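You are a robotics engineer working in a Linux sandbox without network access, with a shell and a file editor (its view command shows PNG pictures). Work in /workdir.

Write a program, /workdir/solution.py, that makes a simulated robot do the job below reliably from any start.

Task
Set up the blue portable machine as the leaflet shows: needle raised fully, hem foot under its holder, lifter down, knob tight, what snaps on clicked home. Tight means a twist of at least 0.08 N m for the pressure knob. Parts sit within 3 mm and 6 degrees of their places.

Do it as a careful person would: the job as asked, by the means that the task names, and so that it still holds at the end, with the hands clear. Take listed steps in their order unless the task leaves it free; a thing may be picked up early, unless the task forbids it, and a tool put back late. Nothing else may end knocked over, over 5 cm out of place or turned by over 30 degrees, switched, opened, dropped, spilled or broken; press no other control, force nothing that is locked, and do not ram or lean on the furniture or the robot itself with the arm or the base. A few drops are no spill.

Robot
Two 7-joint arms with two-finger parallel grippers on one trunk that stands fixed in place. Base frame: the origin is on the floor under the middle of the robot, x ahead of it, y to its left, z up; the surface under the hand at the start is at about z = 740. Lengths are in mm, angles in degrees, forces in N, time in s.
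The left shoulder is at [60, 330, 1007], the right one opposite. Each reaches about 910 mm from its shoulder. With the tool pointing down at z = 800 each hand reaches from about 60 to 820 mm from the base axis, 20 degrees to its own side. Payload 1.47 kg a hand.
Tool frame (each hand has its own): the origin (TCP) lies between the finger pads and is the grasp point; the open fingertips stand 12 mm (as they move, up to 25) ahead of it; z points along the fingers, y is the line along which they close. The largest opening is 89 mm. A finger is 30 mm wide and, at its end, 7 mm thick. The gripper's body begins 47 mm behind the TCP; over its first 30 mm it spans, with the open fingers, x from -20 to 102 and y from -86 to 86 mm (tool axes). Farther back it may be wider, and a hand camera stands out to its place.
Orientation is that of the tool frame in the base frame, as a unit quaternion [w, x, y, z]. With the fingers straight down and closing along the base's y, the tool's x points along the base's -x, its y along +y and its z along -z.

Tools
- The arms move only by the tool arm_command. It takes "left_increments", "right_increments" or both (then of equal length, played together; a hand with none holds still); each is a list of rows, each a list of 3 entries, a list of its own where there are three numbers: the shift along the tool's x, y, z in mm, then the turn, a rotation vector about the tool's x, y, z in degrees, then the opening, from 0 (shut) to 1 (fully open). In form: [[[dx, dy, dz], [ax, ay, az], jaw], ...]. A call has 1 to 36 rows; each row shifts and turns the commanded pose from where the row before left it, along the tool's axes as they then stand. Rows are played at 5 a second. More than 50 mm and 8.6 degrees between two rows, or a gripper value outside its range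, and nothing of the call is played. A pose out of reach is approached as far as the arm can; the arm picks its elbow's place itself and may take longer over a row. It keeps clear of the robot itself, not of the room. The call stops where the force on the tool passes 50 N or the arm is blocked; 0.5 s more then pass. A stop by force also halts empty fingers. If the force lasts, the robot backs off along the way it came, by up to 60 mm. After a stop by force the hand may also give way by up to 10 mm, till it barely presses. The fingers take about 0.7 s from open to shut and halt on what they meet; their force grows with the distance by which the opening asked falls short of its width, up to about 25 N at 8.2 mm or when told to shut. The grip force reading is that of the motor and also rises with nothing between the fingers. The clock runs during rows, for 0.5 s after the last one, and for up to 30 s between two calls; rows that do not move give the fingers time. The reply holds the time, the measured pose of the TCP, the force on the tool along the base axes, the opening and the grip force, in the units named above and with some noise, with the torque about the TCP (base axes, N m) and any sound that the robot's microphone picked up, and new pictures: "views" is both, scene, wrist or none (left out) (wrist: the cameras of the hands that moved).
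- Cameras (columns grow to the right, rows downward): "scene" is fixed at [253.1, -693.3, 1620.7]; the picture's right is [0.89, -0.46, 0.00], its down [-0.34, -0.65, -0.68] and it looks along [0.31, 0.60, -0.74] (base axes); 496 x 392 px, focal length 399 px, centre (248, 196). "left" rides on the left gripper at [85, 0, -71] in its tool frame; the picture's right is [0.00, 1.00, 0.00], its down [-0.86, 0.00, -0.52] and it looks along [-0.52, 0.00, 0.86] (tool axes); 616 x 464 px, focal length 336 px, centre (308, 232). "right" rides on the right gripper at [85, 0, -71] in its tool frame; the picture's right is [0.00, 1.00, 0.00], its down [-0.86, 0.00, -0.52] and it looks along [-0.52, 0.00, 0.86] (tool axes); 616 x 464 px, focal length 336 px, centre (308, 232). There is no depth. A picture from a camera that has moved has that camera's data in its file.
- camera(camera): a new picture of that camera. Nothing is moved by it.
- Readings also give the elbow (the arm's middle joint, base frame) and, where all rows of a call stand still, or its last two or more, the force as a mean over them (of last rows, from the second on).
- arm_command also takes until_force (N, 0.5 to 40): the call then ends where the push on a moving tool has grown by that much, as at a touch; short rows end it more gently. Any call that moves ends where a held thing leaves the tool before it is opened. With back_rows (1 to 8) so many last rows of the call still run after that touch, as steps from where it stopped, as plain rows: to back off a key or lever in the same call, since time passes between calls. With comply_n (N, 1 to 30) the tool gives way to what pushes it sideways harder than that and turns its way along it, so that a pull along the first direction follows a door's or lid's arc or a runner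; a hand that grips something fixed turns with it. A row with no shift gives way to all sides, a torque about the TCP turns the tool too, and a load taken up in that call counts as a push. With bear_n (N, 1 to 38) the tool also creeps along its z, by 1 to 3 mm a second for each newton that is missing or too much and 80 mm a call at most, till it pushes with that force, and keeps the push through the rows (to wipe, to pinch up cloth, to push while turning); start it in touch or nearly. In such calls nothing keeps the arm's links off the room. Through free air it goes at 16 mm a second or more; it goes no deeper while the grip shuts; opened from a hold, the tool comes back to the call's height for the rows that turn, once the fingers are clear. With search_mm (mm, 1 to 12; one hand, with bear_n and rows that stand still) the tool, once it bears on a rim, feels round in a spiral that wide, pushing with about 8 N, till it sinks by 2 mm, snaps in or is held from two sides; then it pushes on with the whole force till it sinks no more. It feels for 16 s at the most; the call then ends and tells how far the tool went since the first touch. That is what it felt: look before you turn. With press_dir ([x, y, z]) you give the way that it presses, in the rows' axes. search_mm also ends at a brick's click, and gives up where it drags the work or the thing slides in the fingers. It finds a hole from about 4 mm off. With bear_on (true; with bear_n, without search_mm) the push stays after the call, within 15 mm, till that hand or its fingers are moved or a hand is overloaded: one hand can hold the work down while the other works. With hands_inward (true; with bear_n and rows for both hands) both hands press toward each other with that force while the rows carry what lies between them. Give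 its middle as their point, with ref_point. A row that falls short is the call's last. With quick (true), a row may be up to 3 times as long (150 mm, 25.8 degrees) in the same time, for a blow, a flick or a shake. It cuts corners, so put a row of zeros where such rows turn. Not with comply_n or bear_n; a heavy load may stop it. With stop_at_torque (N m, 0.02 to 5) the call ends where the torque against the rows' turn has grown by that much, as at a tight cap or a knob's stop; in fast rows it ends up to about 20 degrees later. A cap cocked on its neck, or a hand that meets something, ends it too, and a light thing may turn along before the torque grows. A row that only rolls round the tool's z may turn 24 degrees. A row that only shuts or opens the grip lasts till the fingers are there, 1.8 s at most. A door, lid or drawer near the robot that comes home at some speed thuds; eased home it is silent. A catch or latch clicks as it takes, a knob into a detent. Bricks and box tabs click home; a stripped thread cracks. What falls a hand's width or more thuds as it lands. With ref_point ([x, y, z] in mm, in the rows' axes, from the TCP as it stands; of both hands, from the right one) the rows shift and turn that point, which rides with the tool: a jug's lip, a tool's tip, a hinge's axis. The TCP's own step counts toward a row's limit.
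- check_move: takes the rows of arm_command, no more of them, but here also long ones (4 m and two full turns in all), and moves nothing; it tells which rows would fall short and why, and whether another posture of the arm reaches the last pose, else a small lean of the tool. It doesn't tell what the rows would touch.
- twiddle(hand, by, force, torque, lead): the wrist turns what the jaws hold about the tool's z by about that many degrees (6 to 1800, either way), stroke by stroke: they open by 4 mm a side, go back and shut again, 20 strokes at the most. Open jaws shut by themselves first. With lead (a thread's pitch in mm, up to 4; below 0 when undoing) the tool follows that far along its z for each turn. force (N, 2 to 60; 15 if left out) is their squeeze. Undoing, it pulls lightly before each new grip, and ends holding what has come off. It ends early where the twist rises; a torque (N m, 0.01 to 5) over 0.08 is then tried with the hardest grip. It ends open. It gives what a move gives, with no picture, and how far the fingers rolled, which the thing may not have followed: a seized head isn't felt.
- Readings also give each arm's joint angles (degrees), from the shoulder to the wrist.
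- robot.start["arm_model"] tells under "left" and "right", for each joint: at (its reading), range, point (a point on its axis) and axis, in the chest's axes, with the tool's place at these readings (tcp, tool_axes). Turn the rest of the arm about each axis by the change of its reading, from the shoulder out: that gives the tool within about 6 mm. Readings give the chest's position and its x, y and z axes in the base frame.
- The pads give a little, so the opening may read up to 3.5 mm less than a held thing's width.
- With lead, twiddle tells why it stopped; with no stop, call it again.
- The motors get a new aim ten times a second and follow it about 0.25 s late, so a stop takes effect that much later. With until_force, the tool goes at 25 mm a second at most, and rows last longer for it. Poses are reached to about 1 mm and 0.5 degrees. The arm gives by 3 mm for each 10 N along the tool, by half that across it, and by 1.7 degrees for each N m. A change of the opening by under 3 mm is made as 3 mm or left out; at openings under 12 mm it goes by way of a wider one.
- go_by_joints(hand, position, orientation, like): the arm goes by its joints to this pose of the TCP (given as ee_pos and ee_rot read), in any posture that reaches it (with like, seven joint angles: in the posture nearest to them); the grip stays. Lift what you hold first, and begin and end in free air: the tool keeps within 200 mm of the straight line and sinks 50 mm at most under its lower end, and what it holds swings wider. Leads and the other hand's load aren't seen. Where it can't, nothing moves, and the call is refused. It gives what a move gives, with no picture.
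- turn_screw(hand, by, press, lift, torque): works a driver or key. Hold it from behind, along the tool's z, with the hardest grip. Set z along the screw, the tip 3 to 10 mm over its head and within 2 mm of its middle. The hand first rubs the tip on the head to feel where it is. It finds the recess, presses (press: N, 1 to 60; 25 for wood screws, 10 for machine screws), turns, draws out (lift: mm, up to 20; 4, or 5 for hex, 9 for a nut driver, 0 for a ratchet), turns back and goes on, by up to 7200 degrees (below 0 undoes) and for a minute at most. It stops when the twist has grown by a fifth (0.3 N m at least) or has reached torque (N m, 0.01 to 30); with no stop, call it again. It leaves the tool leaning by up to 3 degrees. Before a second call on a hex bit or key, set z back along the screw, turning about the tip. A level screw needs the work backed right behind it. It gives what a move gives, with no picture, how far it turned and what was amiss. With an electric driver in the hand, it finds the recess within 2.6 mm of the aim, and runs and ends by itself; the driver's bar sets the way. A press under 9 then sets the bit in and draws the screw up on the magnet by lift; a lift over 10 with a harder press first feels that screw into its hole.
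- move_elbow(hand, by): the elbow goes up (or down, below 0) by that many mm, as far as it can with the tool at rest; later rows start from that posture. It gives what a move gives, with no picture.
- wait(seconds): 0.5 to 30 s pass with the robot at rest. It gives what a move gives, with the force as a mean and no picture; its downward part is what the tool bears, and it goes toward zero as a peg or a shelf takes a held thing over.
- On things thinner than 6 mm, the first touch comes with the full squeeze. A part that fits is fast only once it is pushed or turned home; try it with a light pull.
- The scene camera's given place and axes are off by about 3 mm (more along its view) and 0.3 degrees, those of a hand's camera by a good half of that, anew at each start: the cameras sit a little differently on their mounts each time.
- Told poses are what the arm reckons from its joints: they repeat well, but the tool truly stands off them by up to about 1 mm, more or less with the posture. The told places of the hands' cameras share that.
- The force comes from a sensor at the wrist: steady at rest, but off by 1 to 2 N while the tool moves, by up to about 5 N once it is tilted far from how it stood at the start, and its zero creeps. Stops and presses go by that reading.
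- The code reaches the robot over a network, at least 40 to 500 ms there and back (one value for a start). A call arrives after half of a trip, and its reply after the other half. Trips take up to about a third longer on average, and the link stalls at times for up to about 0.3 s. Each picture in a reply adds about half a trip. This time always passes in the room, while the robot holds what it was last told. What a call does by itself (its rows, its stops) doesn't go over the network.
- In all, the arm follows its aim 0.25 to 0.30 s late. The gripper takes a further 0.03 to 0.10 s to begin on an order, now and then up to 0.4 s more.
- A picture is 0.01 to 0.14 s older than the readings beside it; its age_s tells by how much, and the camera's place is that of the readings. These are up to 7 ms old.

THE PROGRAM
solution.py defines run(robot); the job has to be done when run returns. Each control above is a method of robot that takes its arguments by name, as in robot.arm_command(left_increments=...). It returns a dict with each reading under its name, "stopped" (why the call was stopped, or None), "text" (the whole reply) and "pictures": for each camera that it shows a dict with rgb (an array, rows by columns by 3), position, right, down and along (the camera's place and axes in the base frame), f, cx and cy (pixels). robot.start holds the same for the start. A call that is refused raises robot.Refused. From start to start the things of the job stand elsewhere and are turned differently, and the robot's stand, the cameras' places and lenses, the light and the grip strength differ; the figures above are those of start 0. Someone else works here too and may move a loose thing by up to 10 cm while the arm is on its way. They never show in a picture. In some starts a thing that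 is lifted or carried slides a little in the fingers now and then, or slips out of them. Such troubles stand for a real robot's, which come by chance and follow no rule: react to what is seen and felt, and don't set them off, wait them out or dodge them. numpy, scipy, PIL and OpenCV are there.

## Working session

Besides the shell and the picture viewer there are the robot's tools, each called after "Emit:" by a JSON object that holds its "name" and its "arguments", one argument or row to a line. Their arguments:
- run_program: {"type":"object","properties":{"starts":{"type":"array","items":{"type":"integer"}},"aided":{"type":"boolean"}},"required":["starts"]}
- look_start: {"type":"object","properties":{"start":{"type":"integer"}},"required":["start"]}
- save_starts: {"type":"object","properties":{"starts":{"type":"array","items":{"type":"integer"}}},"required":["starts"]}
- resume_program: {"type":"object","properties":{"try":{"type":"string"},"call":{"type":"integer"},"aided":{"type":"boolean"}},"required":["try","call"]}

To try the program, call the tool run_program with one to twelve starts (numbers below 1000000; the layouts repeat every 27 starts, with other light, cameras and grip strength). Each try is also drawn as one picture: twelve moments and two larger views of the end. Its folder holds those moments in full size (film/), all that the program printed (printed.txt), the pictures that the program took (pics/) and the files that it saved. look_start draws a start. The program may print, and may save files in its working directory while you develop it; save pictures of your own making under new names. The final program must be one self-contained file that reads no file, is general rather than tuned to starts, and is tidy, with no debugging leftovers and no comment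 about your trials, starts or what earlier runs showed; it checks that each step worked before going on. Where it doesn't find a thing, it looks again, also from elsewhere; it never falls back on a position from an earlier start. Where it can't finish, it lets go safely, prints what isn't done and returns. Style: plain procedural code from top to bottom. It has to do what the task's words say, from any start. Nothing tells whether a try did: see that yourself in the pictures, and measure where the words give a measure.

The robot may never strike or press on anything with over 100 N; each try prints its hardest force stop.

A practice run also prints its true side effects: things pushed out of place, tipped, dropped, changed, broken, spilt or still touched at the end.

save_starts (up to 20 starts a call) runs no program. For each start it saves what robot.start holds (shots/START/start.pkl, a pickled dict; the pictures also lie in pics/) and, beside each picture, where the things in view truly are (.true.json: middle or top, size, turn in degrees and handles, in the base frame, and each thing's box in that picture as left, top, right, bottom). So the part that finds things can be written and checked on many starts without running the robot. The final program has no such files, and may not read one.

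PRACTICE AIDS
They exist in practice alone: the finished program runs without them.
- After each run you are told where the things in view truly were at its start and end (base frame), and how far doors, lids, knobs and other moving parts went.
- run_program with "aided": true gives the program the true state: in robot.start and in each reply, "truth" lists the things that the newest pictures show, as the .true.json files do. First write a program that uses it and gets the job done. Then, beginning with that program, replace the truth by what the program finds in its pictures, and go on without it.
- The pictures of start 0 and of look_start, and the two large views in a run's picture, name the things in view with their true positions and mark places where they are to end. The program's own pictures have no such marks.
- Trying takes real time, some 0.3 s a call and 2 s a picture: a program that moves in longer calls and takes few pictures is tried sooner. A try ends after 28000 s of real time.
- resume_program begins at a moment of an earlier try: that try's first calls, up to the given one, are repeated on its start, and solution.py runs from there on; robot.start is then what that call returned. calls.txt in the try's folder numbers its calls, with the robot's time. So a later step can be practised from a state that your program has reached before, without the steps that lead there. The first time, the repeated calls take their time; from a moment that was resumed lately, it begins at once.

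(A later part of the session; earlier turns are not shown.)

```bash
cd /workdir && cat src/d_move.py src/e_world.py
```

```text
# ---------------------------------------------------------------- moving

def note(reply):
    for hand in HANDS:
        if hand + '_ee_pos' in reply:
            w, x, y, z = reply[hand + '_ee_rot']
            S[hand].update(T=pose(reply[hand + '_ee_pos'], Rotation.from_quat([x, y, z, w]).as_matrix()),
                           joints=np.array(reply[hand + '_joint angles'], float),
                           force=np.array(reply[hand + '_ft_force'], float),
                           torque=np.array(reply[hand + '_ft_torque'], float),
                           width=float(reply[hand + '_grip_width']))
    sounds = ' '.join(reply['text'].split('heard:')[1:])
    S['clicks'] += any(word in sounds for word in ('click', 'snap', 'pop'))
    return reply


def here(hand):
    return S[hand]['T']


def other(hand):
    return HANDS[hand == 'left']


def play(hand, rows, **options):
    """Play rows of shift and turn with the opening that the hand was last told."""
    rows = [[list(map(float, r[:3])), list(map(float, r[3:])), float(S[hand]['jaw'] / WIDEST)] for r in rows]
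    for k in range(0, len(rows), 36):
        reply = note(S['robot'].arm_command(**{hand + '_increments': rows[k:k + 36]}, **options))
        if reply['stopped']:
            break
    return reply


def glide(hand, *way, step=20.0, degrees=6.0, rest=0, **options):
    """Take the tool straight through these poses; step is the length of a row."""
    rows, last = [], here(hand)
    for T in way:
        for P in between(last, T, step, degrees):
            D, last = inv(last) @ P, P
            rows.append(np.r_[D[:3, 3], rotvec(D[:3, :3])])
    return play(hand, rows + [np.zeros(6)] * rest, **options)


def go(hand, *way, **options):
    """Glide through free air."""
    reply = glide(hand, *way, **options)
    if reply['stopped']:
        raise Trouble(reply['stopped'])


def settle(hand, T):
    """Bring the tool to T within a few tenths of a millimetre."""
    for _ in range(3):
        D = inv(here(hand)) @ T
        miss = np.r_[D[:3, 3], rotvec(D[:3, :3])]
        if np.abs(miss).max() < 0.3:
            return
        if np.abs(miss).max() > 2:
            go(hand, T, step=8, rest=1)
        else:
            play(hand, [0.6 * miss, np.zeros(6)])


def feel(hand, T, force, step=3.0):
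    """Glide to T or until something is touched; tells whether it was."""
    stopped = glide(hand, T, step=step, degrees=3, until_force=force)['stopped']
    if stopped and 'force on the tool' not in stopped:
        raise Trouble(stopped)
    return bool(stopped)


def bear(hand, direction, force, rows=6, **options):
    """Push along a direction with this force."""
    return play(hand, [np.zeros(6)] * rows, bear_n=force, press_dir=(direction @ here(hand)[:3, :3]).tolist(), **options)


def lift(hand, by, step=12.0):
    go(hand, shifted(here(hand), by * Z), step=step)


def jaws(hand, width):
    S[hand]['jaw'] = min(width, WIDEST)
    play(hand, [np.zeros(6)] * 2)
    return S[hand]['width']


# ---------------------------------------------------------------- planning

def load_balls(hand):
    """What the hand holds, as balls in the tool's frame."""
    held = S[hand]['held']
    if not held:
        return []
    x, y, z = PARTS[held['kind']]['size']
    r = min(x, y, max(z / 2, 7))
    spread = [np.linspace(r - half, half - r, int(half / r + 0.9)) if half > r else [0] for half in (x, y, z / 2)]
    centres = at(inv(held['G']), [(a, b, c + z / 2) for a in spread[0] for b in spread[1] for c in spread[2]])
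    return np.c_[centres, np.full(len(centres), r * 1.15)]


def clearances(hand, joints, blocks, width, load=()):
    """For rows of joint angles, the arm's balls and each one's distance from the blocks and from the other arm at rest."""
    centres, radii = arm_balls(hand, joints, width, load)
    theirs, their_radii = arm_balls(other(hand), S[other(hand)]['home'], WIDEST)
    away = np.linalg.norm(centres[:, :, None] - theirs[0, FINGERS::2], axis=-1) - their_radii[FINGERS::2]
    return centres, np.minimum(gaps(centres, radii, blocks), away.min(2) - radii - 30)


def hand_room(way, width, blocks, fingers):
    """The least distance of the hand from the blocks at these poses; with fingers, of those too, leaving out the table."""
    balls = hand_balls(width)
    centres = np.array([at(T, balls[:, :3]) for T in way])
    room = gaps(centres[:, FINGERS:], balls[FINGERS:, 3], blocks).min()
    return min(room, 3 + gaps(centres[:, :FINGERS], balls[:FINGERS, 3], blocks[1:]).min()) if fingers else room


def best_posture(hand, way, blocks):
    """The posture at the first pose from which the arm best follows the others, and how awkward that is."""
    start = postures(hand, way[0])
    if not len(start):
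        return None, np.inf
    cost = strain(hand, start) + 0.04 * np.abs(start - S[hand]['joints']).sum(1)
    cost += 3 * np.maximum(0, 10 - clearances(hand, start, blocks, 0)[1][:, -ARM:].min(1))
    keep = np.argsort(cost)[:90:2]
    start, joints, cost, worst = start[keep], start[keep], cost[keep], 0
    for T in [way[0]] + [P for A, B in zip(way, way[1:]) for P in between(A, B, 50, 20)]:
        joints, miss = follow(hand, joints, T)
        gap = clearances(hand, joints, blocks, 0)[1][:, -ARM:].min(1)
        worst = np.maximum(worst, strain(hand, joints) + NEVER * ((miss > 1.5) | (gap < 0)) + 1.5 * np.maximum(0, 35 - gap))
    k = np.argmin(0.5 * cost + worst)
    return start[k], (0.5 * cost + worst)[k]


def choose(options, fingers=True):
    """The best of the options with its posture, or None if none will do.

    Each is a dict with hand, way, width and cost, and maybe the thing that it reaches for."""
    best, blocks = None, {}
    queue = [(option['cost'], k, False) for k, option in enumerate(options)]
    heapq.heapify(queue)
    while queue and queue[0][0] < (best['cost'] - 15 if best else NEVER):
        cost, k, has_room = heapq.heappop(queue)
        hand, way, thing = options[k]['hand'], options[k]['way'], options[k].get('thing')
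        if id(thing) not in blocks:
            blocks[id(thing)] = obstacles(thing)
        if has_room:
            joints, more = best_posture(hand, way, blocks[id(thing)])
            if cost + more < (best['cost'] if best else NEVER):
                best = dict(options[k], joints=joints, cost=cost + more)
        elif not any(hand == h and np.all(np.abs(T - way[0]) < (0.1, 0.1, 0.1, 8)) for h, T in S['refused']):
            room = hand_room(way, options[k]['width'], blocks[id(thing)], fingers)
            heapq.heappush(queue, (cost + 5 * max(0, 15 - room) + NEVER * (room < 2), k, True))
    return best


def stepping_stones(hand, joints):
    """Postures above and behind this one."""
    T, out = tool_pose(hand, joints), []
    inward = unit((SHOULDER[hand] - T[:3, 3]) * (1, 1, 0))
    for up, back in ((40, 0), (40, 90), (90, 0), (150, 60), (260, 60), (1120 - T[2, 3], 0), (1130 - T[2, 3], 170)):
        q = joints[None]
        for P in between(T, shifted(T, up * Z + back * inward), 40, 15):
            q, miss = follow(hand, q, P)
        if miss[0] < 2:
            out.append(q[0])
    return out


def find_route(hand, goal, barred):
    """Postures that lead to the goal with the arm clear all the way, without the barred legs."""
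    blocks, width, load, now = obstacles(), S[hand]['width'], load_balls(hand), S[hand]['joints']
    ends, room = clearances(hand, np.array([now, goal]), blocks, width, load)

    def clear(a, b):
        if any(min(np.abs(np.r_[a, b] - leg).max(), np.abs(np.r_[b, a] - leg).max()) < 3 for leg in barred):
            return False
        joints = np.linspace(a, b, int(np.abs(b - a).max() / 2) + 3)
        p = links(hand, joints)['p']
        if np.linalg.norm(p - np.linspace(p[0], p[-1], len(p)), axis=1).max() > 160 or p[:, 2].min() < min(p[0, 2], p[-1, 2]) - 30:
            return False
        centres, gap = clearances(hand, joints, blocks, width, load)
        need = np.min([room[k] - 3 + 0.08 * np.linalg.norm(centres - ends[k], axis=-1) for k in (0, 1)], 0)
        return bool(np.all(gap > np.minimum(need, 25)))

    if clear(now, goal):
        return [goal]
    rng, home = np.random.default_rng(len(barred)), S[hand]['home']
    trees = [[now]], [[goal]]
    hints = [stepping_stones(hand, q) + [home] for q in (now, goal)]
    for n in range(2000):
        near, far = trees[n % 2], trees[1 - n % 2]
        base = near[rng.integers(len(near))][-1]
        q = base + rng.normal(size=7) * rng.choice([2, 6, 20]) + rng.uniform(0, 0.3) ** 2 * 3 * (home - base)
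        q = hints[n % 2].pop(0) if hints[n % 2] else q
        path = min(near, key=lambda path: np.linalg.norm(path[-1] - q))
        if strain(hand, q[None])[0] < NEVER and clear(path[-1], q):
            near.append(path + [q])
            for rest in sorted(far, key=lambda path: np.linalg.norm(path[-1] - q))[:2]:
                if clear(q, rest[-1]):
                    stones, route = (near[-1] + rest[::-1])[::1 - 2 * (n % 2)], []
                    while len(stones) > 1:
                        stones = stones[next(k for k in range(len(stones) - 1, 0, -1) if k == 1 or clear(stones[0], stones[k])):]
                        route.append(stones[0])
                    return route
    raise Trouble('no clear way for the %s arm' % hand)


def travel(hand, goal):
    """Go by the joints to a posture; tells whether the robot would."""
    barred = []
    while len(barred) < 3:
        for joints in find_route(hand, goal, barred):
            T = tool_pose(hand, joints)
            x, y, z, w = Rotation.from_matrix(T[:3, :3]).as_quat()
            try:
                reply = note(S['robot'].go_by_joints(hand=hand, position=T[:3, 3].tolist(), orientation=[w, x, y, z], like=joints.tolist()))
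            except S['robot'].Refused:
                barred.append(np.r_[S[hand]['joints'], joints])
                break
            if reply['stopped']:
                raise Trouble(reply['stopped'])
        else:
            return True
    S['refused'].append((hand, tool_pose(hand, goal)))
    return False


def park(hand):
    if np.abs(S[hand]['joints'] - S[hand]['home']).max() > 8 and not travel(hand, S[hand]['home']):
        raise Trouble('the %s arm does not get back to its rest' % hand)


def begin_at(options, what, fingers=True):
    """Go to the first pose of the best option that the robot will go to, and give that option."""
    for _ in range(6):
        plan = choose(options, fingers)
        if plan is None:
            break
        park(other(plan['hand']))
        if travel(plan['hand'], plan['joints']):
            return plan
    raise Trouble('no arm reaches ' + what)


# ---------------------------------------------------------------- the machine and the room
# The machine's frame has its origin on the table under the middle of the bobbin pit, x to the back, y to the left.

BED, TOP = 62.0, 237.0
STUD, WINDER = vec(56.4, 3.5, 238.8), vec(50.5, -221, 238.5)
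SOCKETS = {'left': vec(56.6, -118.5, 247), 'right': vec(56.6, -172.7, 247)}
WHEEL, LIFTER = vec(55, -285, 186), vec(64, -62, 150)
BODY = [(19, 92.5, -40, 39, 120, TOP), (19, 92.5, -256, 39, 163, TOP), (8, 92.5, -262, -173, 0, 163), (24, 86, -290, -256, 155, 217),
        (-33, 97, -262, 43, 0, BED), (-37, 101, -270, 102, 0, 12), (5, 64, -75, -49, 143, 157), (42, 64, -8, 12, 70, 120)]
LEAFLET = pose((182, 0, 0), turn(Y, 35)), (0, 150, 118, 560, 0, 310)

TOP_LINES = np.vstack([line((x, -225, TOP), (x, 15, TOP), 40) for x in (18.8, 92.3)])
STUD_EDGES = arc(STUD, 8.8, 30)
WINDER_EDGES = arc(WINDER, 8.15, 28)
SOCKET_EDGES = {side: np.vstack([arc(p, 9, 30), arc(p, 3, 14)]) for side, p in SOCKETS.items()}
RECESS_EDGES = rectangle(-24.6, 24.6, -36.8, 36.8, BED, 2.5)
RING_EDGES = np.vstack([arc(vec(0, 0, 44.3), r, 44) for r in (20.7, 16.8)])
PLATE_EDGES = np.vstack([rectangle(26.4, 76, -32, 32, BED), rectangle(43.2, 45.2, -3.5, 3.5, BED, 1.2)]
                        + [rectangle(33.8, 61.2, s * 4.7, s * 7.05, BED, 2) for s in (1, -1)])
RAIL_EDGES = np.vstack([line((x, 48, z), (x, 93, z), 16) for x, z in ((54.4, 11.8), (54.4, 15.5), (56.2, 18), (71.8, 18))]
                       + [line((57, 93.9, 18), (71, 93.9, 18), 6), line((-15, 101.4, 11.8), (85, 101.4, 11.8), 30)])
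MARKS = np.vstack([TOP_LINES, STUD_EDGES, WINDER_EDGES, *SOCKET_EDGES.values(), RECESS_EDGES, RING_EDGES, PLATE_EDGES, RAIL_EDGES])


def obstacles(but=None):
    """The room as blocks, the table with its trays first."""
    M = S['machine']
    if M is None:
        return [block(np.eye(4), 250, 1500, -1500, 1500, 0, 1020), block(np.eye(4), -500, 1500, 560, 900, 0, 2000)]
    room = [(-400, 800, -900, 900, -200, 10), (-900, 800, 565, 900, 0, 1500), (400, 800, -900, 900, 0, 1500)]
    studs = [(x - 9, x + 9, y - 9, y + 9, TOP, z) for (x, y, _), z in zip([STUD, WINDER, *SOCKETS.values()], (254, 256, 247, 247))]
    blocks = [block(M, *b) for b in room + BODY + studs] + [block(M @ LEAFLET[0], *LEAFLET[1])]
    things = [(t['kind'], t['T']) for t in S['things'] if t is not but] + [(kind, M @ T) for kind, T in S['fitted']]
    for kind, T in things:
        blocks += [block(T, *box) for box in PARTS[kind]['boxes']]
    return blocks
```

```bash
cd /workdir && cat src/c_edges.py src/f_camera.py src/g_parts.py
```

```text
# ---------------------------------------------------------------- edge models in pictures

def project(pic, points):
    c = (np.asarray(points, float) - pic['T'][:3, 3]) @ pic['T'][:3, :3]
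    return c[..., :2] / np.maximum(c[..., 2:], 1) * pic['f'] + pic['centre']


def on_level(pic, uv, z):
    """Where the rays through these pixels meet the level z."""
    uv = (np.asarray(uv, float) - pic['centre']) / pic['f']
    d = np.concatenate([uv, np.ones(uv.shape[:-1] + (1,))], -1) @ pic['T'][:3, :3].T
    return pic['T'][:3, 3] + d * ((z - pic['T'][2, 3]) / np.minimum(d[..., 2:], -1e-3))


def sample(image, uv, how=cv2.INTER_LINEAR):
    uv = np.asarray(uv, np.float32)
    n = uv.size // 2
    grid = np.resize(uv.reshape(-1, 2), (-(-n // 512) * 512, 2)).reshape(-1, 512, 2)
    out = cv2.remap(image, grid, None, how, borderMode=cv2.BORDER_REPLICATE)
    return out.reshape((-1,) + image.shape[2:])[:n].reshape(uv.shape[:-1] + image.shape[2:])


def shows(pic, points):
    """Which points lie in the picture and are not masked."""
    uv = project(pic, points)
    inside = np.all((uv > 3) & (uv < np.array(pic['rgb'].shape[1::-1]) - 4), -1)
    return inside & (sample(pic['hidden'], uv, cv2.INTER_NEAREST) == 0)


def arc(centre, r, n=36, start=0, end=360, u=X, v=Y):
    """Edge points on a circle; each row holds a point and the edge's direction there."""
    a = np.radians(start + (np.arange(n) + 0.5) * (end - start) / n)[:, None]
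    return np.hstack([centre + r * (np.cos(a) * u + np.sin(a) * v), np.cos(a) * v - np.sin(a) * u])


def line(a, b, n=10):
    a, b = np.array(a, float), np.array(b, float)
    return np.hstack([a + (b - a) * (np.arange(n)[:, None] + 1) / (n + 1), np.tile(unit(b - a), (n, 1))])


def outline(corners, gap=3.0):
    ends = zip(corners, list(corners[1:]) + [corners[0]])
    return np.vstack([line(a, b, max(1, int(np.linalg.norm(np.subtract(a, b)) / gap))) for a, b in ends])


def rectangle(x0, x1, y0, y1, z, gap=3.0):
    return outline([(x0, y0, z), (x1, y0, z), (x1, y1, z), (x0, y1, z)], gap)


def placed(T, model):
    return np.hstack([at(T, model[:, :3]), model[:, 3:] @ T[:3, :3].T])


def across(pic, model):
    """Pixels of a model's points, and the picture's directions along and across the edge."""
    uv = project(pic, model[..., :3])
    along = project(pic, model[..., :3] + 0.1 * model[..., 3:]) - uv
    along /= np.linalg.norm(along, axis=-1, keepdims=True) + 1e-9
    return uv, along, along[..., ::-1] * (-1, 1)


def nearest_edges(pic, model, reach):
    """For each model point the best edge within reach (pixels): its place, normal and strength."""
    uv, along, normal = across(pic, model)
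    s = np.arange(-reach - 1, reach + 1.01, 0.25)
    grid = uv[:, None] + normal[:, None] * s[:, None]
    profile = sum(sample(pic['soft'], grid + k * along[:, None], cv2.INTER_CUBIC) for k in (-1, 0, 1)) / 3
    step = np.linalg.norm(profile[:, 4:] - profile[:, :-4], axis=2)
    s = s[2:-2]
    peak = (step[:, 1:-1] >= step[:, :-2]) & (step[:, 1:-1] >= step[:, 2:])
    score = peak * np.sqrt(step[:, 1:-1]) * np.exp(-0.5 * (s[1:-1] / reach) ** 2)
    rows, i = np.arange(len(uv)), score.argmax(1) + 1
    a, b, c = step[rows, i - 1], step[rows, i], step[rows, i + 1]
    offset = s[i] + np.clip(0.125 * (a - c) / np.minimum(a - 2 * b + c, -1e-6), -0.25, 0.25)
    shade = np.linalg.norm(profile[rows, i + 2], axis=1)
    return uv + normal * offset[:, None], normal, (score.max(1) > 0) * b / np.sqrt(shade + 30)


def fit_edges(pics, models, spread, reaches=(4, 2.5, 1.5), start=None):
    """Fit parameters, each expected within its spread of zero, so that models(x) lie on the pictures' edges.

    Gives the parameters and the share of the visible model points that found their edge."""
    spread = np.array(spread, float)
    x = np.zeros(len(spread)) if start is None else np.array(start, float)
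    for reach in reaches:
        found, visible = [], 0
        for pic, model in zip(pics, models(x)):
            uv, normal, strength = nearest_edges(pic, model, reach)
            seen = shows(pic, model[:, :3])
            found.append((uv, normal, seen & (strength > 0.35)))
            visible += seen.sum()

        def misses(x):
            return np.concatenate([np.sum((project(pic, model[ok, :3]) - uv[ok]) * normal[ok], 1)
                                   for pic, model, (uv, normal, ok) in zip(pics, models(x), found)])

        for _ in range(3):
            miss = misses(x)
            J = np.array([(misses(x + d * 0.01) - miss) / 0.01 for d in np.eye(len(x))]).T
            weight = 1 / (1 + (miss / max(0.4, reach / 4)) ** 2)
            x = x - np.linalg.solve(J.T * weight @ J + np.diag(spread ** -2.0), J.T @ (weight * miss) + x / spread ** 2)
    return x, np.sum(np.abs(misses(x)) < 0.8) / max(visible, 12)


# ---------------------------------------------------------------- the hand cameras

MOUNT = pose((85, 0, -70.8), np.array([[0, 1, 0], [-0.856, 0, -0.517], [-0.517, 0, 0.856]]).T)
OPEN_FINGERS = np.vstack([line(np.multiply(a, (1, s, 1)), np.multiply(b, (1, s, 1)), n) for s in (1, -1) for a, b, n in (
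    ((-11.2, 44.35, 10.95), (11.2, 44.35, 10.95), 14), ((-14.15, 44.35, 7), (-14.15, 44.35, -22), 20),
    ((14.72, 52.28, 8.8), (14.72, 52.28, -1.2), 8), ((14.12, 46.85, 12.16), (14.12, 51.78, 12.16), 8),
    ((14.72, 53.2, -8), (14.72, 53.2, -23), 10))])


def veil(pic, corners):
    """Mark the outline of these points as hiding what lies behind."""
    hull = cv2.convexHull(np.clip(project(pic, corners), -9999, 9999).round().astype(np.int32))
    cv2.fillConvexPoly(pic['hidden'], hull, 1)
    cv2.polylines(pic['hidden'], [hull], True, 1, 5)


def corners_of(x0, x1, y0, y1, z0, z1):
    return np.array([(x, y, z) for x in (x0, x1) for y in (y0, y1) for z in (z0, z1)], float)


def colour_cast(pic):
    """How far the camera's tones are off, judged by the wooden table."""
    tones = pic['tone'][::4, ::4].reshape(-1, 3)
    wood = (np.abs(tones[:, 0] - 0.3) < 0.22) & (np.abs(tones[:, 1] + 0.45) < 0.25)
    return np.median(tones[wood], 0) - vec(0.27, -0.37, 0) if wood.mean() > 0.05 else np.zeros(3)


def develop(raw, mount, cast, width):
    """A picture with its camera's true pose, the tool's pose, its tones and a mask of the fingers."""
    axes = Rotation.from_matrix(np.array([raw['right'], raw['down'], raw['along']]).T).as_matrix()
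    told = pose(raw['position'], axes)
    rgb = np.ascontiguousarray(raw['rgb'][..., :3], np.uint8)
    pic = dict(rgb=rgb, soft=cv2.GaussianBlur(rgb.astype(np.float32), (0, 0), 0.7), f=raw['f'],
               centre=vec(raw['cx'], raw['cy']) - 0.5, T=told @ nudge(mount), tool=told @ inv(MOUNT),
               hidden=np.zeros(rgb.shape[:2], np.uint8))
    r, g, b = np.moveaxis(pic['soft'] + 4, -1, 0)
    pic['tone'] = (np.log(np.dstack([r / g, b / g, (r + g + b) / 335])) - cast).astype(np.float32)
    w, tip = width / 2, tip_depth(width)
    for side in (1, -1):
        for y0, y1, z0, z1 in ((w, w + 8, tip - 40, tip), (w + 2, w + 11, tip - 40, tip - 14), (w - 2, w + 60, tip - 62, tip - 38)):
            veil(pic, at(pic['tool'], corners_of(-15.5, 15.5, side * y0, side * y1, z0, z1)))
    return pic


def look(hand):
    play(hand, [np.zeros(6)])
    return develop(S['robot'].camera(camera=hand)['pictures'][hand], S[hand]['mount'], S[hand]['cast'], S[hand]['width'])


def edge_support(pic, models, blur=1.0):
    """For each of many placed models, how much of it lies on edges of the picture (0 to 1)."""
    image = np.log(cv2.GaussianBlur(pic['soft'], (0, 0), blur) + 20)
    uv, along, normal = across(pic, models)
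    cross = np.linalg.norm(sample(image, uv + blur * normal) - sample(image, uv - blur * normal), axis=-1)
    length = np.linalg.norm(sample(image, uv + blur * along) - sample(image, uv - blur * along), axis=-1)
    return np.mean(np.tanh(np.maximum(cross - length, 0) / 0.2) * shows(pic, models[..., :3]), -1)


def mount_error(pic):
    """How the camera truly sits on the hand, from the outline of the open fingers; None if they are not clear."""
    pic = dict(pic, T=MOUNT, hidden=0 * pic['hidden'])

    def fingers(x):
        return placed(MOUNT @ inv(MOUNT @ nudge(x)), OPEN_FINGERS)

    grid = [vec(a, b, c, 0, 0, 0) for a in range(-4, 5) for b in range(-4, 5) for c in range(-6, 7, 2)]
    first = grid[np.argmax(edge_support(pic, np.array([fingers(x) for x in grid]), 1.5))]
    x, share = fit_edges([pic], lambda x: [fingers(x)], [2, 2, 3, 0.17, 0.17, 0.17], start=first)
    return x if share > 0.85 else None



# ---------------------------------------------------------------- what the parts look like
# Each part's frame lies on its underside, turned as the machine's frame when the part is in its place.
# edges: what shows from above; level: the height of the main ones; drums: (radius, from, to) of round bodies;
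# patches: points on and around the part with the colours that they may have; size: half length, half width, height;
# stands: the heights over the table at which the part may stand in its tray.

COLOURS = dict(white=(0.07, -0.13, 0.65, 0.17, 0.17, 0.55), pale=(0.09, -0.15, 0.5, 0.17, 0.19, 0.6),
               grey=(0.05, -0.09, -0.25, 0.13, 0.15, 0.65), dark=(0.08, -0.14, -0.8, 0.22, 0.22, 0.9),
               dim=(0, -0.1, -1.2, 0.8, 0.8, 1.7), metal=(0.08, -0.12, 0.4, 0.25, 0.28, 1.1),
               green=(-0.6, -0.58, -0.5, 0.35, 0.3, 0.8), mint=(-0.36, -0.15, -0.3, 0.28, 0.15, 1.1),
               blue=(-0.27, 0.14, 0.0, 0.24, 0.16, 1.0), wood=(0.3, -0.41, -0.3, 0.16, 0.18, 1.0),
               red=(1.1, -0.1, -0.5, 0.6, 0.4, 1.3), yellow=(0.3, -1.3, -0.3, 0.3, 0.65, 1.3))


def ring(r, z):
    return arc(vec(0, 0, z), r, int(12 + 2.4 * r))


def round_part(rims, drums, patches, tray, stands=(4,)):
    size = np.max(drums, 0)[[0, 0, 2]]
    patches = [(ring(r, z), colour) for r, z, colour in patches] + [(ring(size[0] + 6, 0), tray + ' wood')]
    return dict(edges=np.vstack([ring(*rim) for rim in rims]), level=rims[0][1], drums=drums, patches=patches,
                size=size, boxes=[(-r, r, -r, r, low, high) for r, low, high in drums], stands=stands, yaws=[0])


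def flat_part(edges, level, patches, boxes, stands, yaws):
    return dict(edges=np.vstack(edges), level=level, drums=[], patches=patches,
                size=np.max(boxes, 0)[1::2], boxes=boxes, stands=stands, yaws=yaws)


RIB = -22.9
FOOT_OUTLINE = [(17.6, 7.2), (0, 7.3), (-5.2, 7), (-10.1, 5.5), (-12.5, 3.8), (-12.4, 0.4), (-17.6, 0.3), (-17.7, -3.7),
                (-11, -3.8), (-3.4, -4.5), (-1.2, -7.3), (17.6, -7.3)]
PARTS = {
    'case': round_part([(16.15, 13), (12.25, 13)], [(16.15, 0, 13)], [(14, 13, 'dark')], 'mint'),
    'bobbin': round_part([(10.3, 11.5), (2.85, 11.5)], [(10.3, 0, 11.5)], [(6.8, 11.5, 'white'), (0.6, 11.5, 'dim')], 'mint'),
    'knob': round_part([(11, 16), (12.85, 13.8)], [(12.85, 0, 13.8), (11, 0, 16)], [(8, 16, 'metal'), (1, 16, 'metal')], 'mint'),
    'post': round_part([(7.9, 13), (2.55, 74.3)], [(7.9, 10, 13), (2.9, 0, 74)],
                       [(5.5, 13, 'pale'), (0.5, 45, 'pale'), (0.5, 70, 'pale')], 'grey', (7,)),
    'felt': round_part([(14.9, 5), (3.3, 5)], [(14.9, 0, 5)], [(10, 5, 'green')], 'grey', (12, 4)),
    'reel': round_part([(15, 42), (4.3, 42)], [(15, 0, 42)], [(12, 42, 'white'), (7, 42, 'white')], 'grey'),
    'cap': round_part([(15.6, 4), (6.9, 14), (3, 14)], [(15.6, 0, 4), (6.9, 0, 14)], [(12, 4, 'dark'), (5, 14, 'dark')], 'grey'),
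    'foot': flat_part(
        [outline([(x, y, 1.2) for x, y in FOOT_OUTLINE], 1.2), line((19, -7, 2.6), (19, 7, 2.6), 12), rectangle(-3.2, -1.1, -4.2, 2.6, 1.2, 1)], 1.2,
        [(rectangle(2, 15, -4, 5, 2), 'metal'), (line((-5, -2, 2), (-15, -1.5, 2)), 'metal')]
        + [(line(a, b), 'mint wood') for a, b in (((-18, 12, 0), (22, 12, 0)), ((-18, -12, 0), (22, -12, 0)), ((24, -9, 2), (24, 9, 2)))],
        [(-18, 19, -7.5, 7.5, 0, 5)], (16, 4), range(0, 360, 8)),
    'cover': flat_part(
        [rectangle(-24.3, 24.3, -36.5, 36.5, z) for z in (3, 0)] + [rectangle(-12.6, 12.6, RIB - 2.6, RIB + 2.6, 12, 2)], 3,
        [(rectangle(-19, 19, -12, 31, 3), 'grey'), (rectangle(-20, 20, -33, -14, 3), 'grey')]
        + [(side, 'mint wood') for side in np.array_split(rectangle(-30, 30, -42, 42, 2), 4)],
        [(-24.3, 24.3, -36.5, 36.5, 0, 3), (-12.6, 12.6, RIB - 2.6, RIB + 2.6, 3, 12)], (0,), range(0, 180, 6)),
    'extension': flat_part(
        [line((-64.4, -28.3, 49.3), (64.4, -28.3, 49.3), 36), line((-45.4, 28.3, 49.3), (45.4, 28.3, 49.3), 26)]
        + [line((x, -28.3, 49.3), (x, 9.3, 49.3), 12) for x in (-64.4, 64.4)]
        + [arc(vec(x, 9.3, 49.3), 19, 9, a, a + 90) for x, a in ((45.4, 0), (-45.4, 90))], 49.3,
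        [(rectangle(-55, 55, -20, 18, 50, 8), 'white'), (rectangle(-30, 30, -5, 5, 50, 8), 'white'),
         (rectangle(-80, 80, -44, 44, 25, 8), 'mint wood')],
        [(-65, 65, -28.5, 28.5, 0, 50)], (0,), range(0, 180, 4)),
}
ROUND = [kind for kind in PARTS if PARTS[kind]['drums']]
```

```bash
cd /workdir && cat src/h_find.py src/i_look.py
```

```text
# ---------------------------------------------------------------- finding things

def likeness(tones, colours):
    """How well tones (red and blue over green, and brightness, as logarithms) match any of the named colours, 0 to 1."""
    ranges = [np.reshape(COLOURS[colour], (2, 3)) for colour in colours.split()]
    return np.max([np.exp(-np.sum(((tones - middle) / spread) ** 4, -1)) for middle, spread in ranges], 0)


def coloured(pic, points, colour):
    """The share of those points in view that have the colour."""
    seen = shows(pic, points)
    return np.sum(likeness(sample(pic['tone'], project(pic, points)), colour) * seen) / max(seen.sum(), 0.3 * len(seen))


def colour_match(pic, shape, T):
    return np.prod([min(1.0, 0.1 + 1.4 * coloured(pic, at(T, p[:, :3]), colour)) for p, colour in shape['patches']])


def in_sight(points, eye, shape):
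    """Which points the round bodies of a part do not hide from the eye; all in the part's frame."""
    sight, seen = eye - points, np.ones(len(points), bool)
    for r, low, high in shape['drums']:
        for z in np.linspace(low, high, 4 + int(high - low) // 3):
            s = (z - points[:, 2]) / sight[:, 2]
            seen &= (s < 1e-3) | (np.linalg.norm(points[:, :2] + s[:, None] * sight[:, :2], axis=1) > r + 0.2)
    return seen


def edges_seen(shape, T, pic):
    """The edges of a thing at pose T that the thing itself does not hide from the camera."""
    model, eye = shape['edges'], at(inv(T), pic['T'][:3, 3])
    p = model[:, :3]
    seen = in_sight(p, eye, shape)
    if not p[:, 2].all():
        wall = np.sum(np.cross(model[:, 3:], Z) * (eye - p), 1) > 0
        seen = np.where(p[:, 2] == 0, wall, ~wall | (p[:, 2] != shape['level']))
    return model[seen]


def fit_part(pics, shape, T, spread, reaches=(4, 2.5, 1.5)):
    """The pose near T that fits the pictures, and how well; spread is in the part's axes, mm and degrees."""
    models = [edges_seen(shape, T, pic) for pic in pics]
    x, share = fit_edges(pics, lambda x: [placed(T @ nudge(x), m) for m in models], spread, reaches)
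    return T @ nudge(x), share


def spots(pic, edges, z, yaws, centre, half):
    """The level poses (at height z, within half of centre) at which most of these edges lie on the picture's."""
    cell = max(0.5, np.linalg.norm(vec(*centre[:2], z) - pic['T'][:3, 3]) / pic['f'], np.abs(edges[:, :2]).max() / 45)
    n = int(np.linalg.norm(edges[:, :2], axis=1).max() / cell) + 3
    k = np.arange(-int(half / cell) - n, int(half / cell) + n + 1) * cell
    grid = np.stack(np.broadcast_arrays(centre[0] + k[:, None], centre[1] + k[None, :], z), -1)
    image = np.log(cv2.GaussianBlur(sample(pic['soft'], project(pic, grid)), (0, 0), 0.8) + 20)
    gx, gy = np.gradient(image, axis=(0, 1))
    weight = cv2.erode(shows(pic, grid).astype(np.uint8), np.ones((3, 3), np.uint8)) / (np.sum(gx ** 2 + gy ** 2, -1) + 0.004)
    field = [(f * weight).astype(np.float32) for f in (np.sum(gy ** 2 - gx ** 2, -1), -2 * np.sum(gx * gy, -1))]
    best, turned = np.full(weight.shape, -1.0), np.zeros(weight.shape)
    for yaw in yaws:
        e = placed(flat(0, 0, 0, yaw), edges)
        kernels = np.zeros((2, 2 * n + 1, 2 * n + 1), np.float32)
        i, j = (np.round(e[:, :2] / cell).astype(int) + n).T
        for kernel, value in zip(kernels, (e[:, 3] ** 2 - e[:, 4] ** 2, 2 * e[:, 3] * e[:, 4])):
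            np.add.at(kernel, (i, j), value / len(e))
        score = sum(cv2.filter2D(f, -1, kernel, borderType=cv2.BORDER_CONSTANT) for f, kernel in zip(field, kernels))
        turned[score > best] = yaw
        best = np.maximum(best, score)
    i, j = np.nonzero((best >= cv2.dilate(best, np.ones((7, 7), np.uint8))) & (best > 0.12))
    return [flat(*grid[i[m], j[m]], turned[i[m], j[m]]) for m in np.argsort(-best[i, j])[:80]]


def flips(kind):
    return (0, 180) if kind in ('cover', 'extension') else (0,)


def candidates(pic, kind, centre, half):
    """Where a part of this kind may stand in the picture, as pairs of score and pose."""
    shape, out = PARTS[kind], []
    main = shape['edges'][np.abs(shape['edges'][:, 2] - shape['level']) < 1.9]
    lean = 8 if kind == 'cover' else 0.1
    places = spots(pic, main, TABLE + shape['stands'][0] + shape['level'], shape['yaws'], centre, half)
    places = [P @ flat(0, 0, -shape['level'], yaw) for P in places for yaw in flips(kind)]
    for T in [T for T in places if colour_match(pic, shape, T) > 0.2][:8]:
        T, share = fit_part([pic], shape, T, (3, 3, 5, lean, lean, 0.01 if kind in ROUND else 5), (5, 3, 2, 1.5))
        support = edge_support(pic, placed(T, edges_seen(shape, T, pic)))
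        out.append((np.sqrt(support * share) * colour_match(pic, shape, T) * (0.8 if kind == 'knob' else 1), T))
    return out


def radius(kind):
    return PARTS[kind]['size'][:2].max()


def apart(A, B):
    return np.linalg.norm(A[:2, 3] - B[:2, 3])


def thread(pic, kind, T):
    """How red and how yellow the side of a bobbin or reel is, where it faces the camera."""
    r, _, height = PARTS[kind]['size']
    toward = np.degrees(np.arctan2(*(pic['T'][:2, 3] - T[:2, 3])[::-1]))
    points = np.vstack([arc(T[:3, 3] + k * height * Z, r - 1.2, 9, toward - 45, toward + 45)[:, :3] for k in (0.15, 0.3, 0.45)])
    return {colour: coloured(pic, points, colour) for colour in ('red', 'yellow')}


def masked(pic, T, boxes):
    """The picture with these boxes, given in the frame T, masked."""
    pic = dict(pic, hidden=pic['hidden'].copy())
    for box in boxes:
        corners = at(T, corners_of(*box))
        edges = np.linspace(corners[:, None], corners[None], 30).reshape(-1, 3)
        front = edges[at(inv(pic['T']), edges)[:, 2] > 15]
        if len(front):
            veil(pic, front)
    return pic


def in_the_open(pic):
    """The picture with the machine and the leaflet masked."""
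    return masked(masked(pic, S['machine'], BODY), S['machine'] @ LEAFLET[0], LEAFLET[1:])


def notice(pic, kinds, centre, half):
    """Bring the list of loose things up to date with the round ones and these kinds around the centre; gives those seen."""
    pic, kinds, found, kept = in_the_open(pic), sorted({*kinds, *ROUND}), [], []
    seen = [(score, kind, T) for kind in kinds for score, T in candidates(pic, kind, centre, half)]
    for score, kind, T in sorted(seen, key=lambda c: -c[0]):
        if score > 0.42 and all(apart(T, t['T']) > 0.7 * max(radius(kind), radius(t['kind'])) for t in found):
            found.append(dict(kind=kind, T=T, score=score, close=False, **thread(pic, kind, T)))
    for old in S['things']:
        same = [t for t in found if t['kind'] == old['kind'] and apart(t['T'], old['T']) < 12]
        for t in same:
            t.update(red=max(t['red'], old['red']), yellow=max(t['yellow'], old['yellow']), close=old['close'])
        near = np.linalg.norm(old['T'][:3, 3] - pic['T'][:3, 3]) < 260 and np.abs(old['T'][:2, 3] - centre[:2]).max() < half
        gone = near and old['kind'] in kinds and shows(pic, at(old['T'], PARTS[old['kind']]['edges'][:, :3])).mean() > 0.8
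        if not same and not gone:
            kept.append(old)
    S['things'] = found + kept
    return found


def locate(pics, kind, T):
    """The exact pose of a loose part near T, from pictures taken close by, and how well it fits."""
    shape, pics = PARTS[kind], [in_the_open(pic) for pic in pics]
    twist = 0.01 if kind in ROUND else 4
    if kind == 'cover':
        sight = (T[:3, 3] - pics[0]['T'][:3, 3]) / (T[2, 3] - pics[0]['T'][2, 3])
        level = [flat(*T[:3, 3] + sight * (TABLE + z - T[2, 3]), yaw_of(T)) for z in (0, 6, 12)]
        guesses = level + [level[1] @ nudge(vec(0, 0, 2, a, b, 0)) for a, b in ((12, 0), (-12, 0), (0, 16), (0, -16))]
        fits = [fit_part(pics, shape, G @ flat(0, 0, 0, yaw), (4, 4, 6, 10, 10, 4), (8, 5, 3, 1.5)) for G in guesses for yaw in (0, 180)]
        T, share = max(fits, key=lambda fit: fit[1])
        if T[2, 2] < np.cos(np.radians(3)) or T[2, 3] > TABLE + 3:
            return T, share
    T, share = fit_part(pics, shape, flat(*T[:3, 3], yaw_of(T)), (3, 3, 5, 0.01, 0.01, twist), (7, 4, 2.5, 1.5))
    around = arc(vec(*T[:2, 3], TABLE), radius(kind) + 8, 40)[:, :3]
    on_table = max(coloured(pic, around, 'wood') for pic in pics) > 0.7
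    z = TABLE + min([0] if on_table else shape['stands'], key=lambda z: abs(TABLE + z - T[2, 3]))
    if abs(z - T[2, 3]) > 6:
        return T, share
    return fit_part(pics, shape, flat(*T[:2, 3], z, yaw_of(T)), (3, 3, 0.01, 0.01, 0.01, twist))


def machine_in(pic):
    """The middle of the largest blue patch, and the machine's pose if its top shows whole; None for what is not seen."""
    mask = cv2.morphologyEx((likeness(pic['tone'], 'blue') > 0.4).astype(np.uint8), cv2.MORPH_OPEN, np.ones((5, 5), np.uint8))
    count, labels, stats, _ = cv2.connectedComponentsWithStats(mask)
    large = [k for k in range(1, count) if stats[k, 4] > 1500]
    if not large:
        return None, None
    points = on_level(pic, np.argwhere(np.isin(labels, large))[::7, ::-1], TABLE + TOP)[:, :2]
    (x, y), (a, b), yaw = cv2.minAreaRect(points.astype(np.float32))
    if not 255 < max(a, b) < 330:
        return vec(x, y), None
    M = flat(x, y, TABLE, (yaw + 90 * (a > b) + 90) % 180 - 90) @ flat(min(a, b) / 2 - 92.3, 108, 0)
    edges = np.vstack([TOP_LINES, STUD_EDGES, WINDER_EDGES, *SOCKET_EDGES.values()])
    guesses = [M @ flat(dx, dy, 0, dyaw) for dx in range(-9, 10, 3) for dy in range(-15, 16, 3) for dyaw in (-2, 0, 2)]
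    M = guesses[np.argmax(edge_support(pic, np.array([placed(G, edges) for G in guesses]), 2.0))]
    x, share = fit_edges([pic], lambda x: [placed(M @ flat(*x), edges)], (4, 4, 0.01, 2), (6, 4, 2.5, 1.5))
    return points.mean(0), M @ flat(*x) if share > 0.45 else None


# ---------------------------------------------------------------- looking around

AROUND = [(-40, 270, 340), (0, -390, 340), (-190, -20, 340), (200, 0, 470), (200, -260, 470),
          (-210, 270, 340), (-210, -320, 340), (60, 400, 340), (130, -480, 340), (-120, -560, 340)]


def bearing(hand, point):
    return np.degrees(np.arctan2(*(point - SHOULDER[hand])[1::-1]))


def ahead(T):
    """The level direction in which a leaning tool points."""
    return unit((T[:3, 0] + T[:3, 2]) * (1, 1, 0))


def view_pose(target, distance, R):
    """The tool's pose, with these axes, at which its camera looks at the target from that distance."""
    camera = pose(R=R) @ MOUNT
    return pose(target - camera[:3, 2] * distance - camera[:3, 3], R)


def look_at(target, distance, leans=(31, 40), hands=HANDS):
    options = [dict(hand=hand, way=[view_pose(target, distance + more, aim(heading, lean))], width=WIDEST,
                    cost=0.5 * abs(heading) + more + 3 * abs(lean - leans[0]) + 0.1 * np.linalg.norm(target - SHOULDER[hand]))
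               for hand in hands for lean in leans for heading in range(-75, 76, 15) for more in (0, 70)]
    return look(begin_at(options, 'a place to look from')['hand'])


def calibrate(hand):
    for shift in (0 * X, -50 * X, 60 * Z, 80 * X):
        go(hand, shifted(here(hand), shift))
        pic = look(hand)
        mount = mount_error(pic)
        if mount is not None:
            S[hand].update(mount=mount, cast=colour_cast(pic))
            return
    raise Trouble('the %s camera does not show its own fingers clearly' % hand)


def begin(robot):
    S.update(robot=robot, clicks=0, machine=None, things=[], fitted=[], refused=[])
    for hand in HANDS:
        S[hand] = dict(jaw=WIDEST, held=None, mount=np.zeros(6), cast=np.zeros(3))
    note(robot.start)
    for hand in HANDS:
        S[hand]['home'] = S[hand]['joints']
    for hand in HANDS:
        rest = pose((440, 0.95 * SHOULDER[hand][1], 1130), aim(0, 31))
        S[hand]['home'] = best_posture(hand, [rest], obstacles())[0]
        park(hand)
        calibrate(hand)
        park(hand)


def find_machine():
    """Look down on the table till the machine's top shows whole; gives that picture."""
    for y in (30, 250, -250):
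        target = vec(590, y, TABLE)
        for distance in (500, 540, 470):
            pic = look_at(target, distance)
            middle, M = machine_in(pic)
            if M is not None:
                S['machine'] = M
                return pic
            if middle is None:
                break
            target = vec(middle[0] - 30, middle[1], TABLE)
    raise Trouble('the blue machine is not to be seen')


def survey(x, y, distance):
    """Look for loose things around a point of the machine's frame."""
    target = at(S['machine'], (x, y, 0))
    try:
        notice(look_at(target, distance, (40, 31, 48) if x > 150 else (31, 40)), PARTS, target, 230)
    except Trouble as trouble:
        print('A view is left out:', trouble)


def thread_of(thing):
    return max(('red', 'yellow'), key=thing.get) if max(thing['red'], thing['yellow']) > 0.15 else None


def may_be(thing, step):
    """Whether a thing may be the part for this step; bare thread counts only once it was looked at closely."""
    if thing['kind'] != step['kind'] or 'thread' not in step:
        return thing['kind'] == step['kind']
    return thread_of(thing) == step['thread'] or not (thread_of(thing) or thing['close'])


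def seek(step):
    """The known things that may be the step's part; looks all around the machine till there is one."""
    for view in AROUND + [(x + 40, y + 50, distance - 60) for x, y, distance in AROUND] + [None]:
        things = [thing for thing in S['things'] if may_be(thing, step)]
        if things:
            return things
        if view:
            survey(*view)
    raise Trouble('the %s is not to be seen' % step['name'])


def find_marks(pic, centre):
    """Correct the machine's pose by what the picture shows of it around a point of its frame."""
    M = flat(*S['machine'][:2, 3], TABLE, yaw_of(S['machine']))
    eye, marks = at(inv(M), pic['T'][:3, 3]), MARKS
    for kind, T in S['fitted']:
        if kind == 'cover':
            marks = marks[np.any(np.abs(marks[:, :2]) > (25, 37), 1) | (marks[:, 2] > TOP - 1)]
        marks = marks[in_sight(at(inv(T), marks[:, :3]), at(inv(T), eye), PARTS[kind])]
        marks = np.vstack([marks, placed(T, edges_seen(PARTS[kind], M @ T, pic))])
    marks = marks[np.all(np.abs(marks[:, :3] - centre) < (75, 75, 90), 1)]
    if centre[2] < TOP - 20:
        pic = masked(pic, M, BODY[:1])
        marks = marks[(marks[:, 2] > 25) | (centre[1] > 45)]

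    def model(x):
        return placed(M @ pose(centre) @ flat(*x) @ pose(-centre), marks)

    grid = [vec(x, y, 0, 0) for x in np.arange(-6, 6.1, 0.75) for y in np.arange(-6, 6.1, 0.75)]
    support = edge_support(pic, np.array([model(x) for x in grid])) - 0.006 * np.linalg.norm(grid, axis=1)
    x, share = fit_edges([pic], lambda x: [model(x)], (3, 3, 0.6, 0.4), (3, 2, 1.5), grid[np.argmax(support)])
    if share < 0.4:
        raise Moved('the machine does not show where it stood')
    S['machine'] = M @ pose(centre) @ flat(*x) @ pose(-centre)
    return x, share
```

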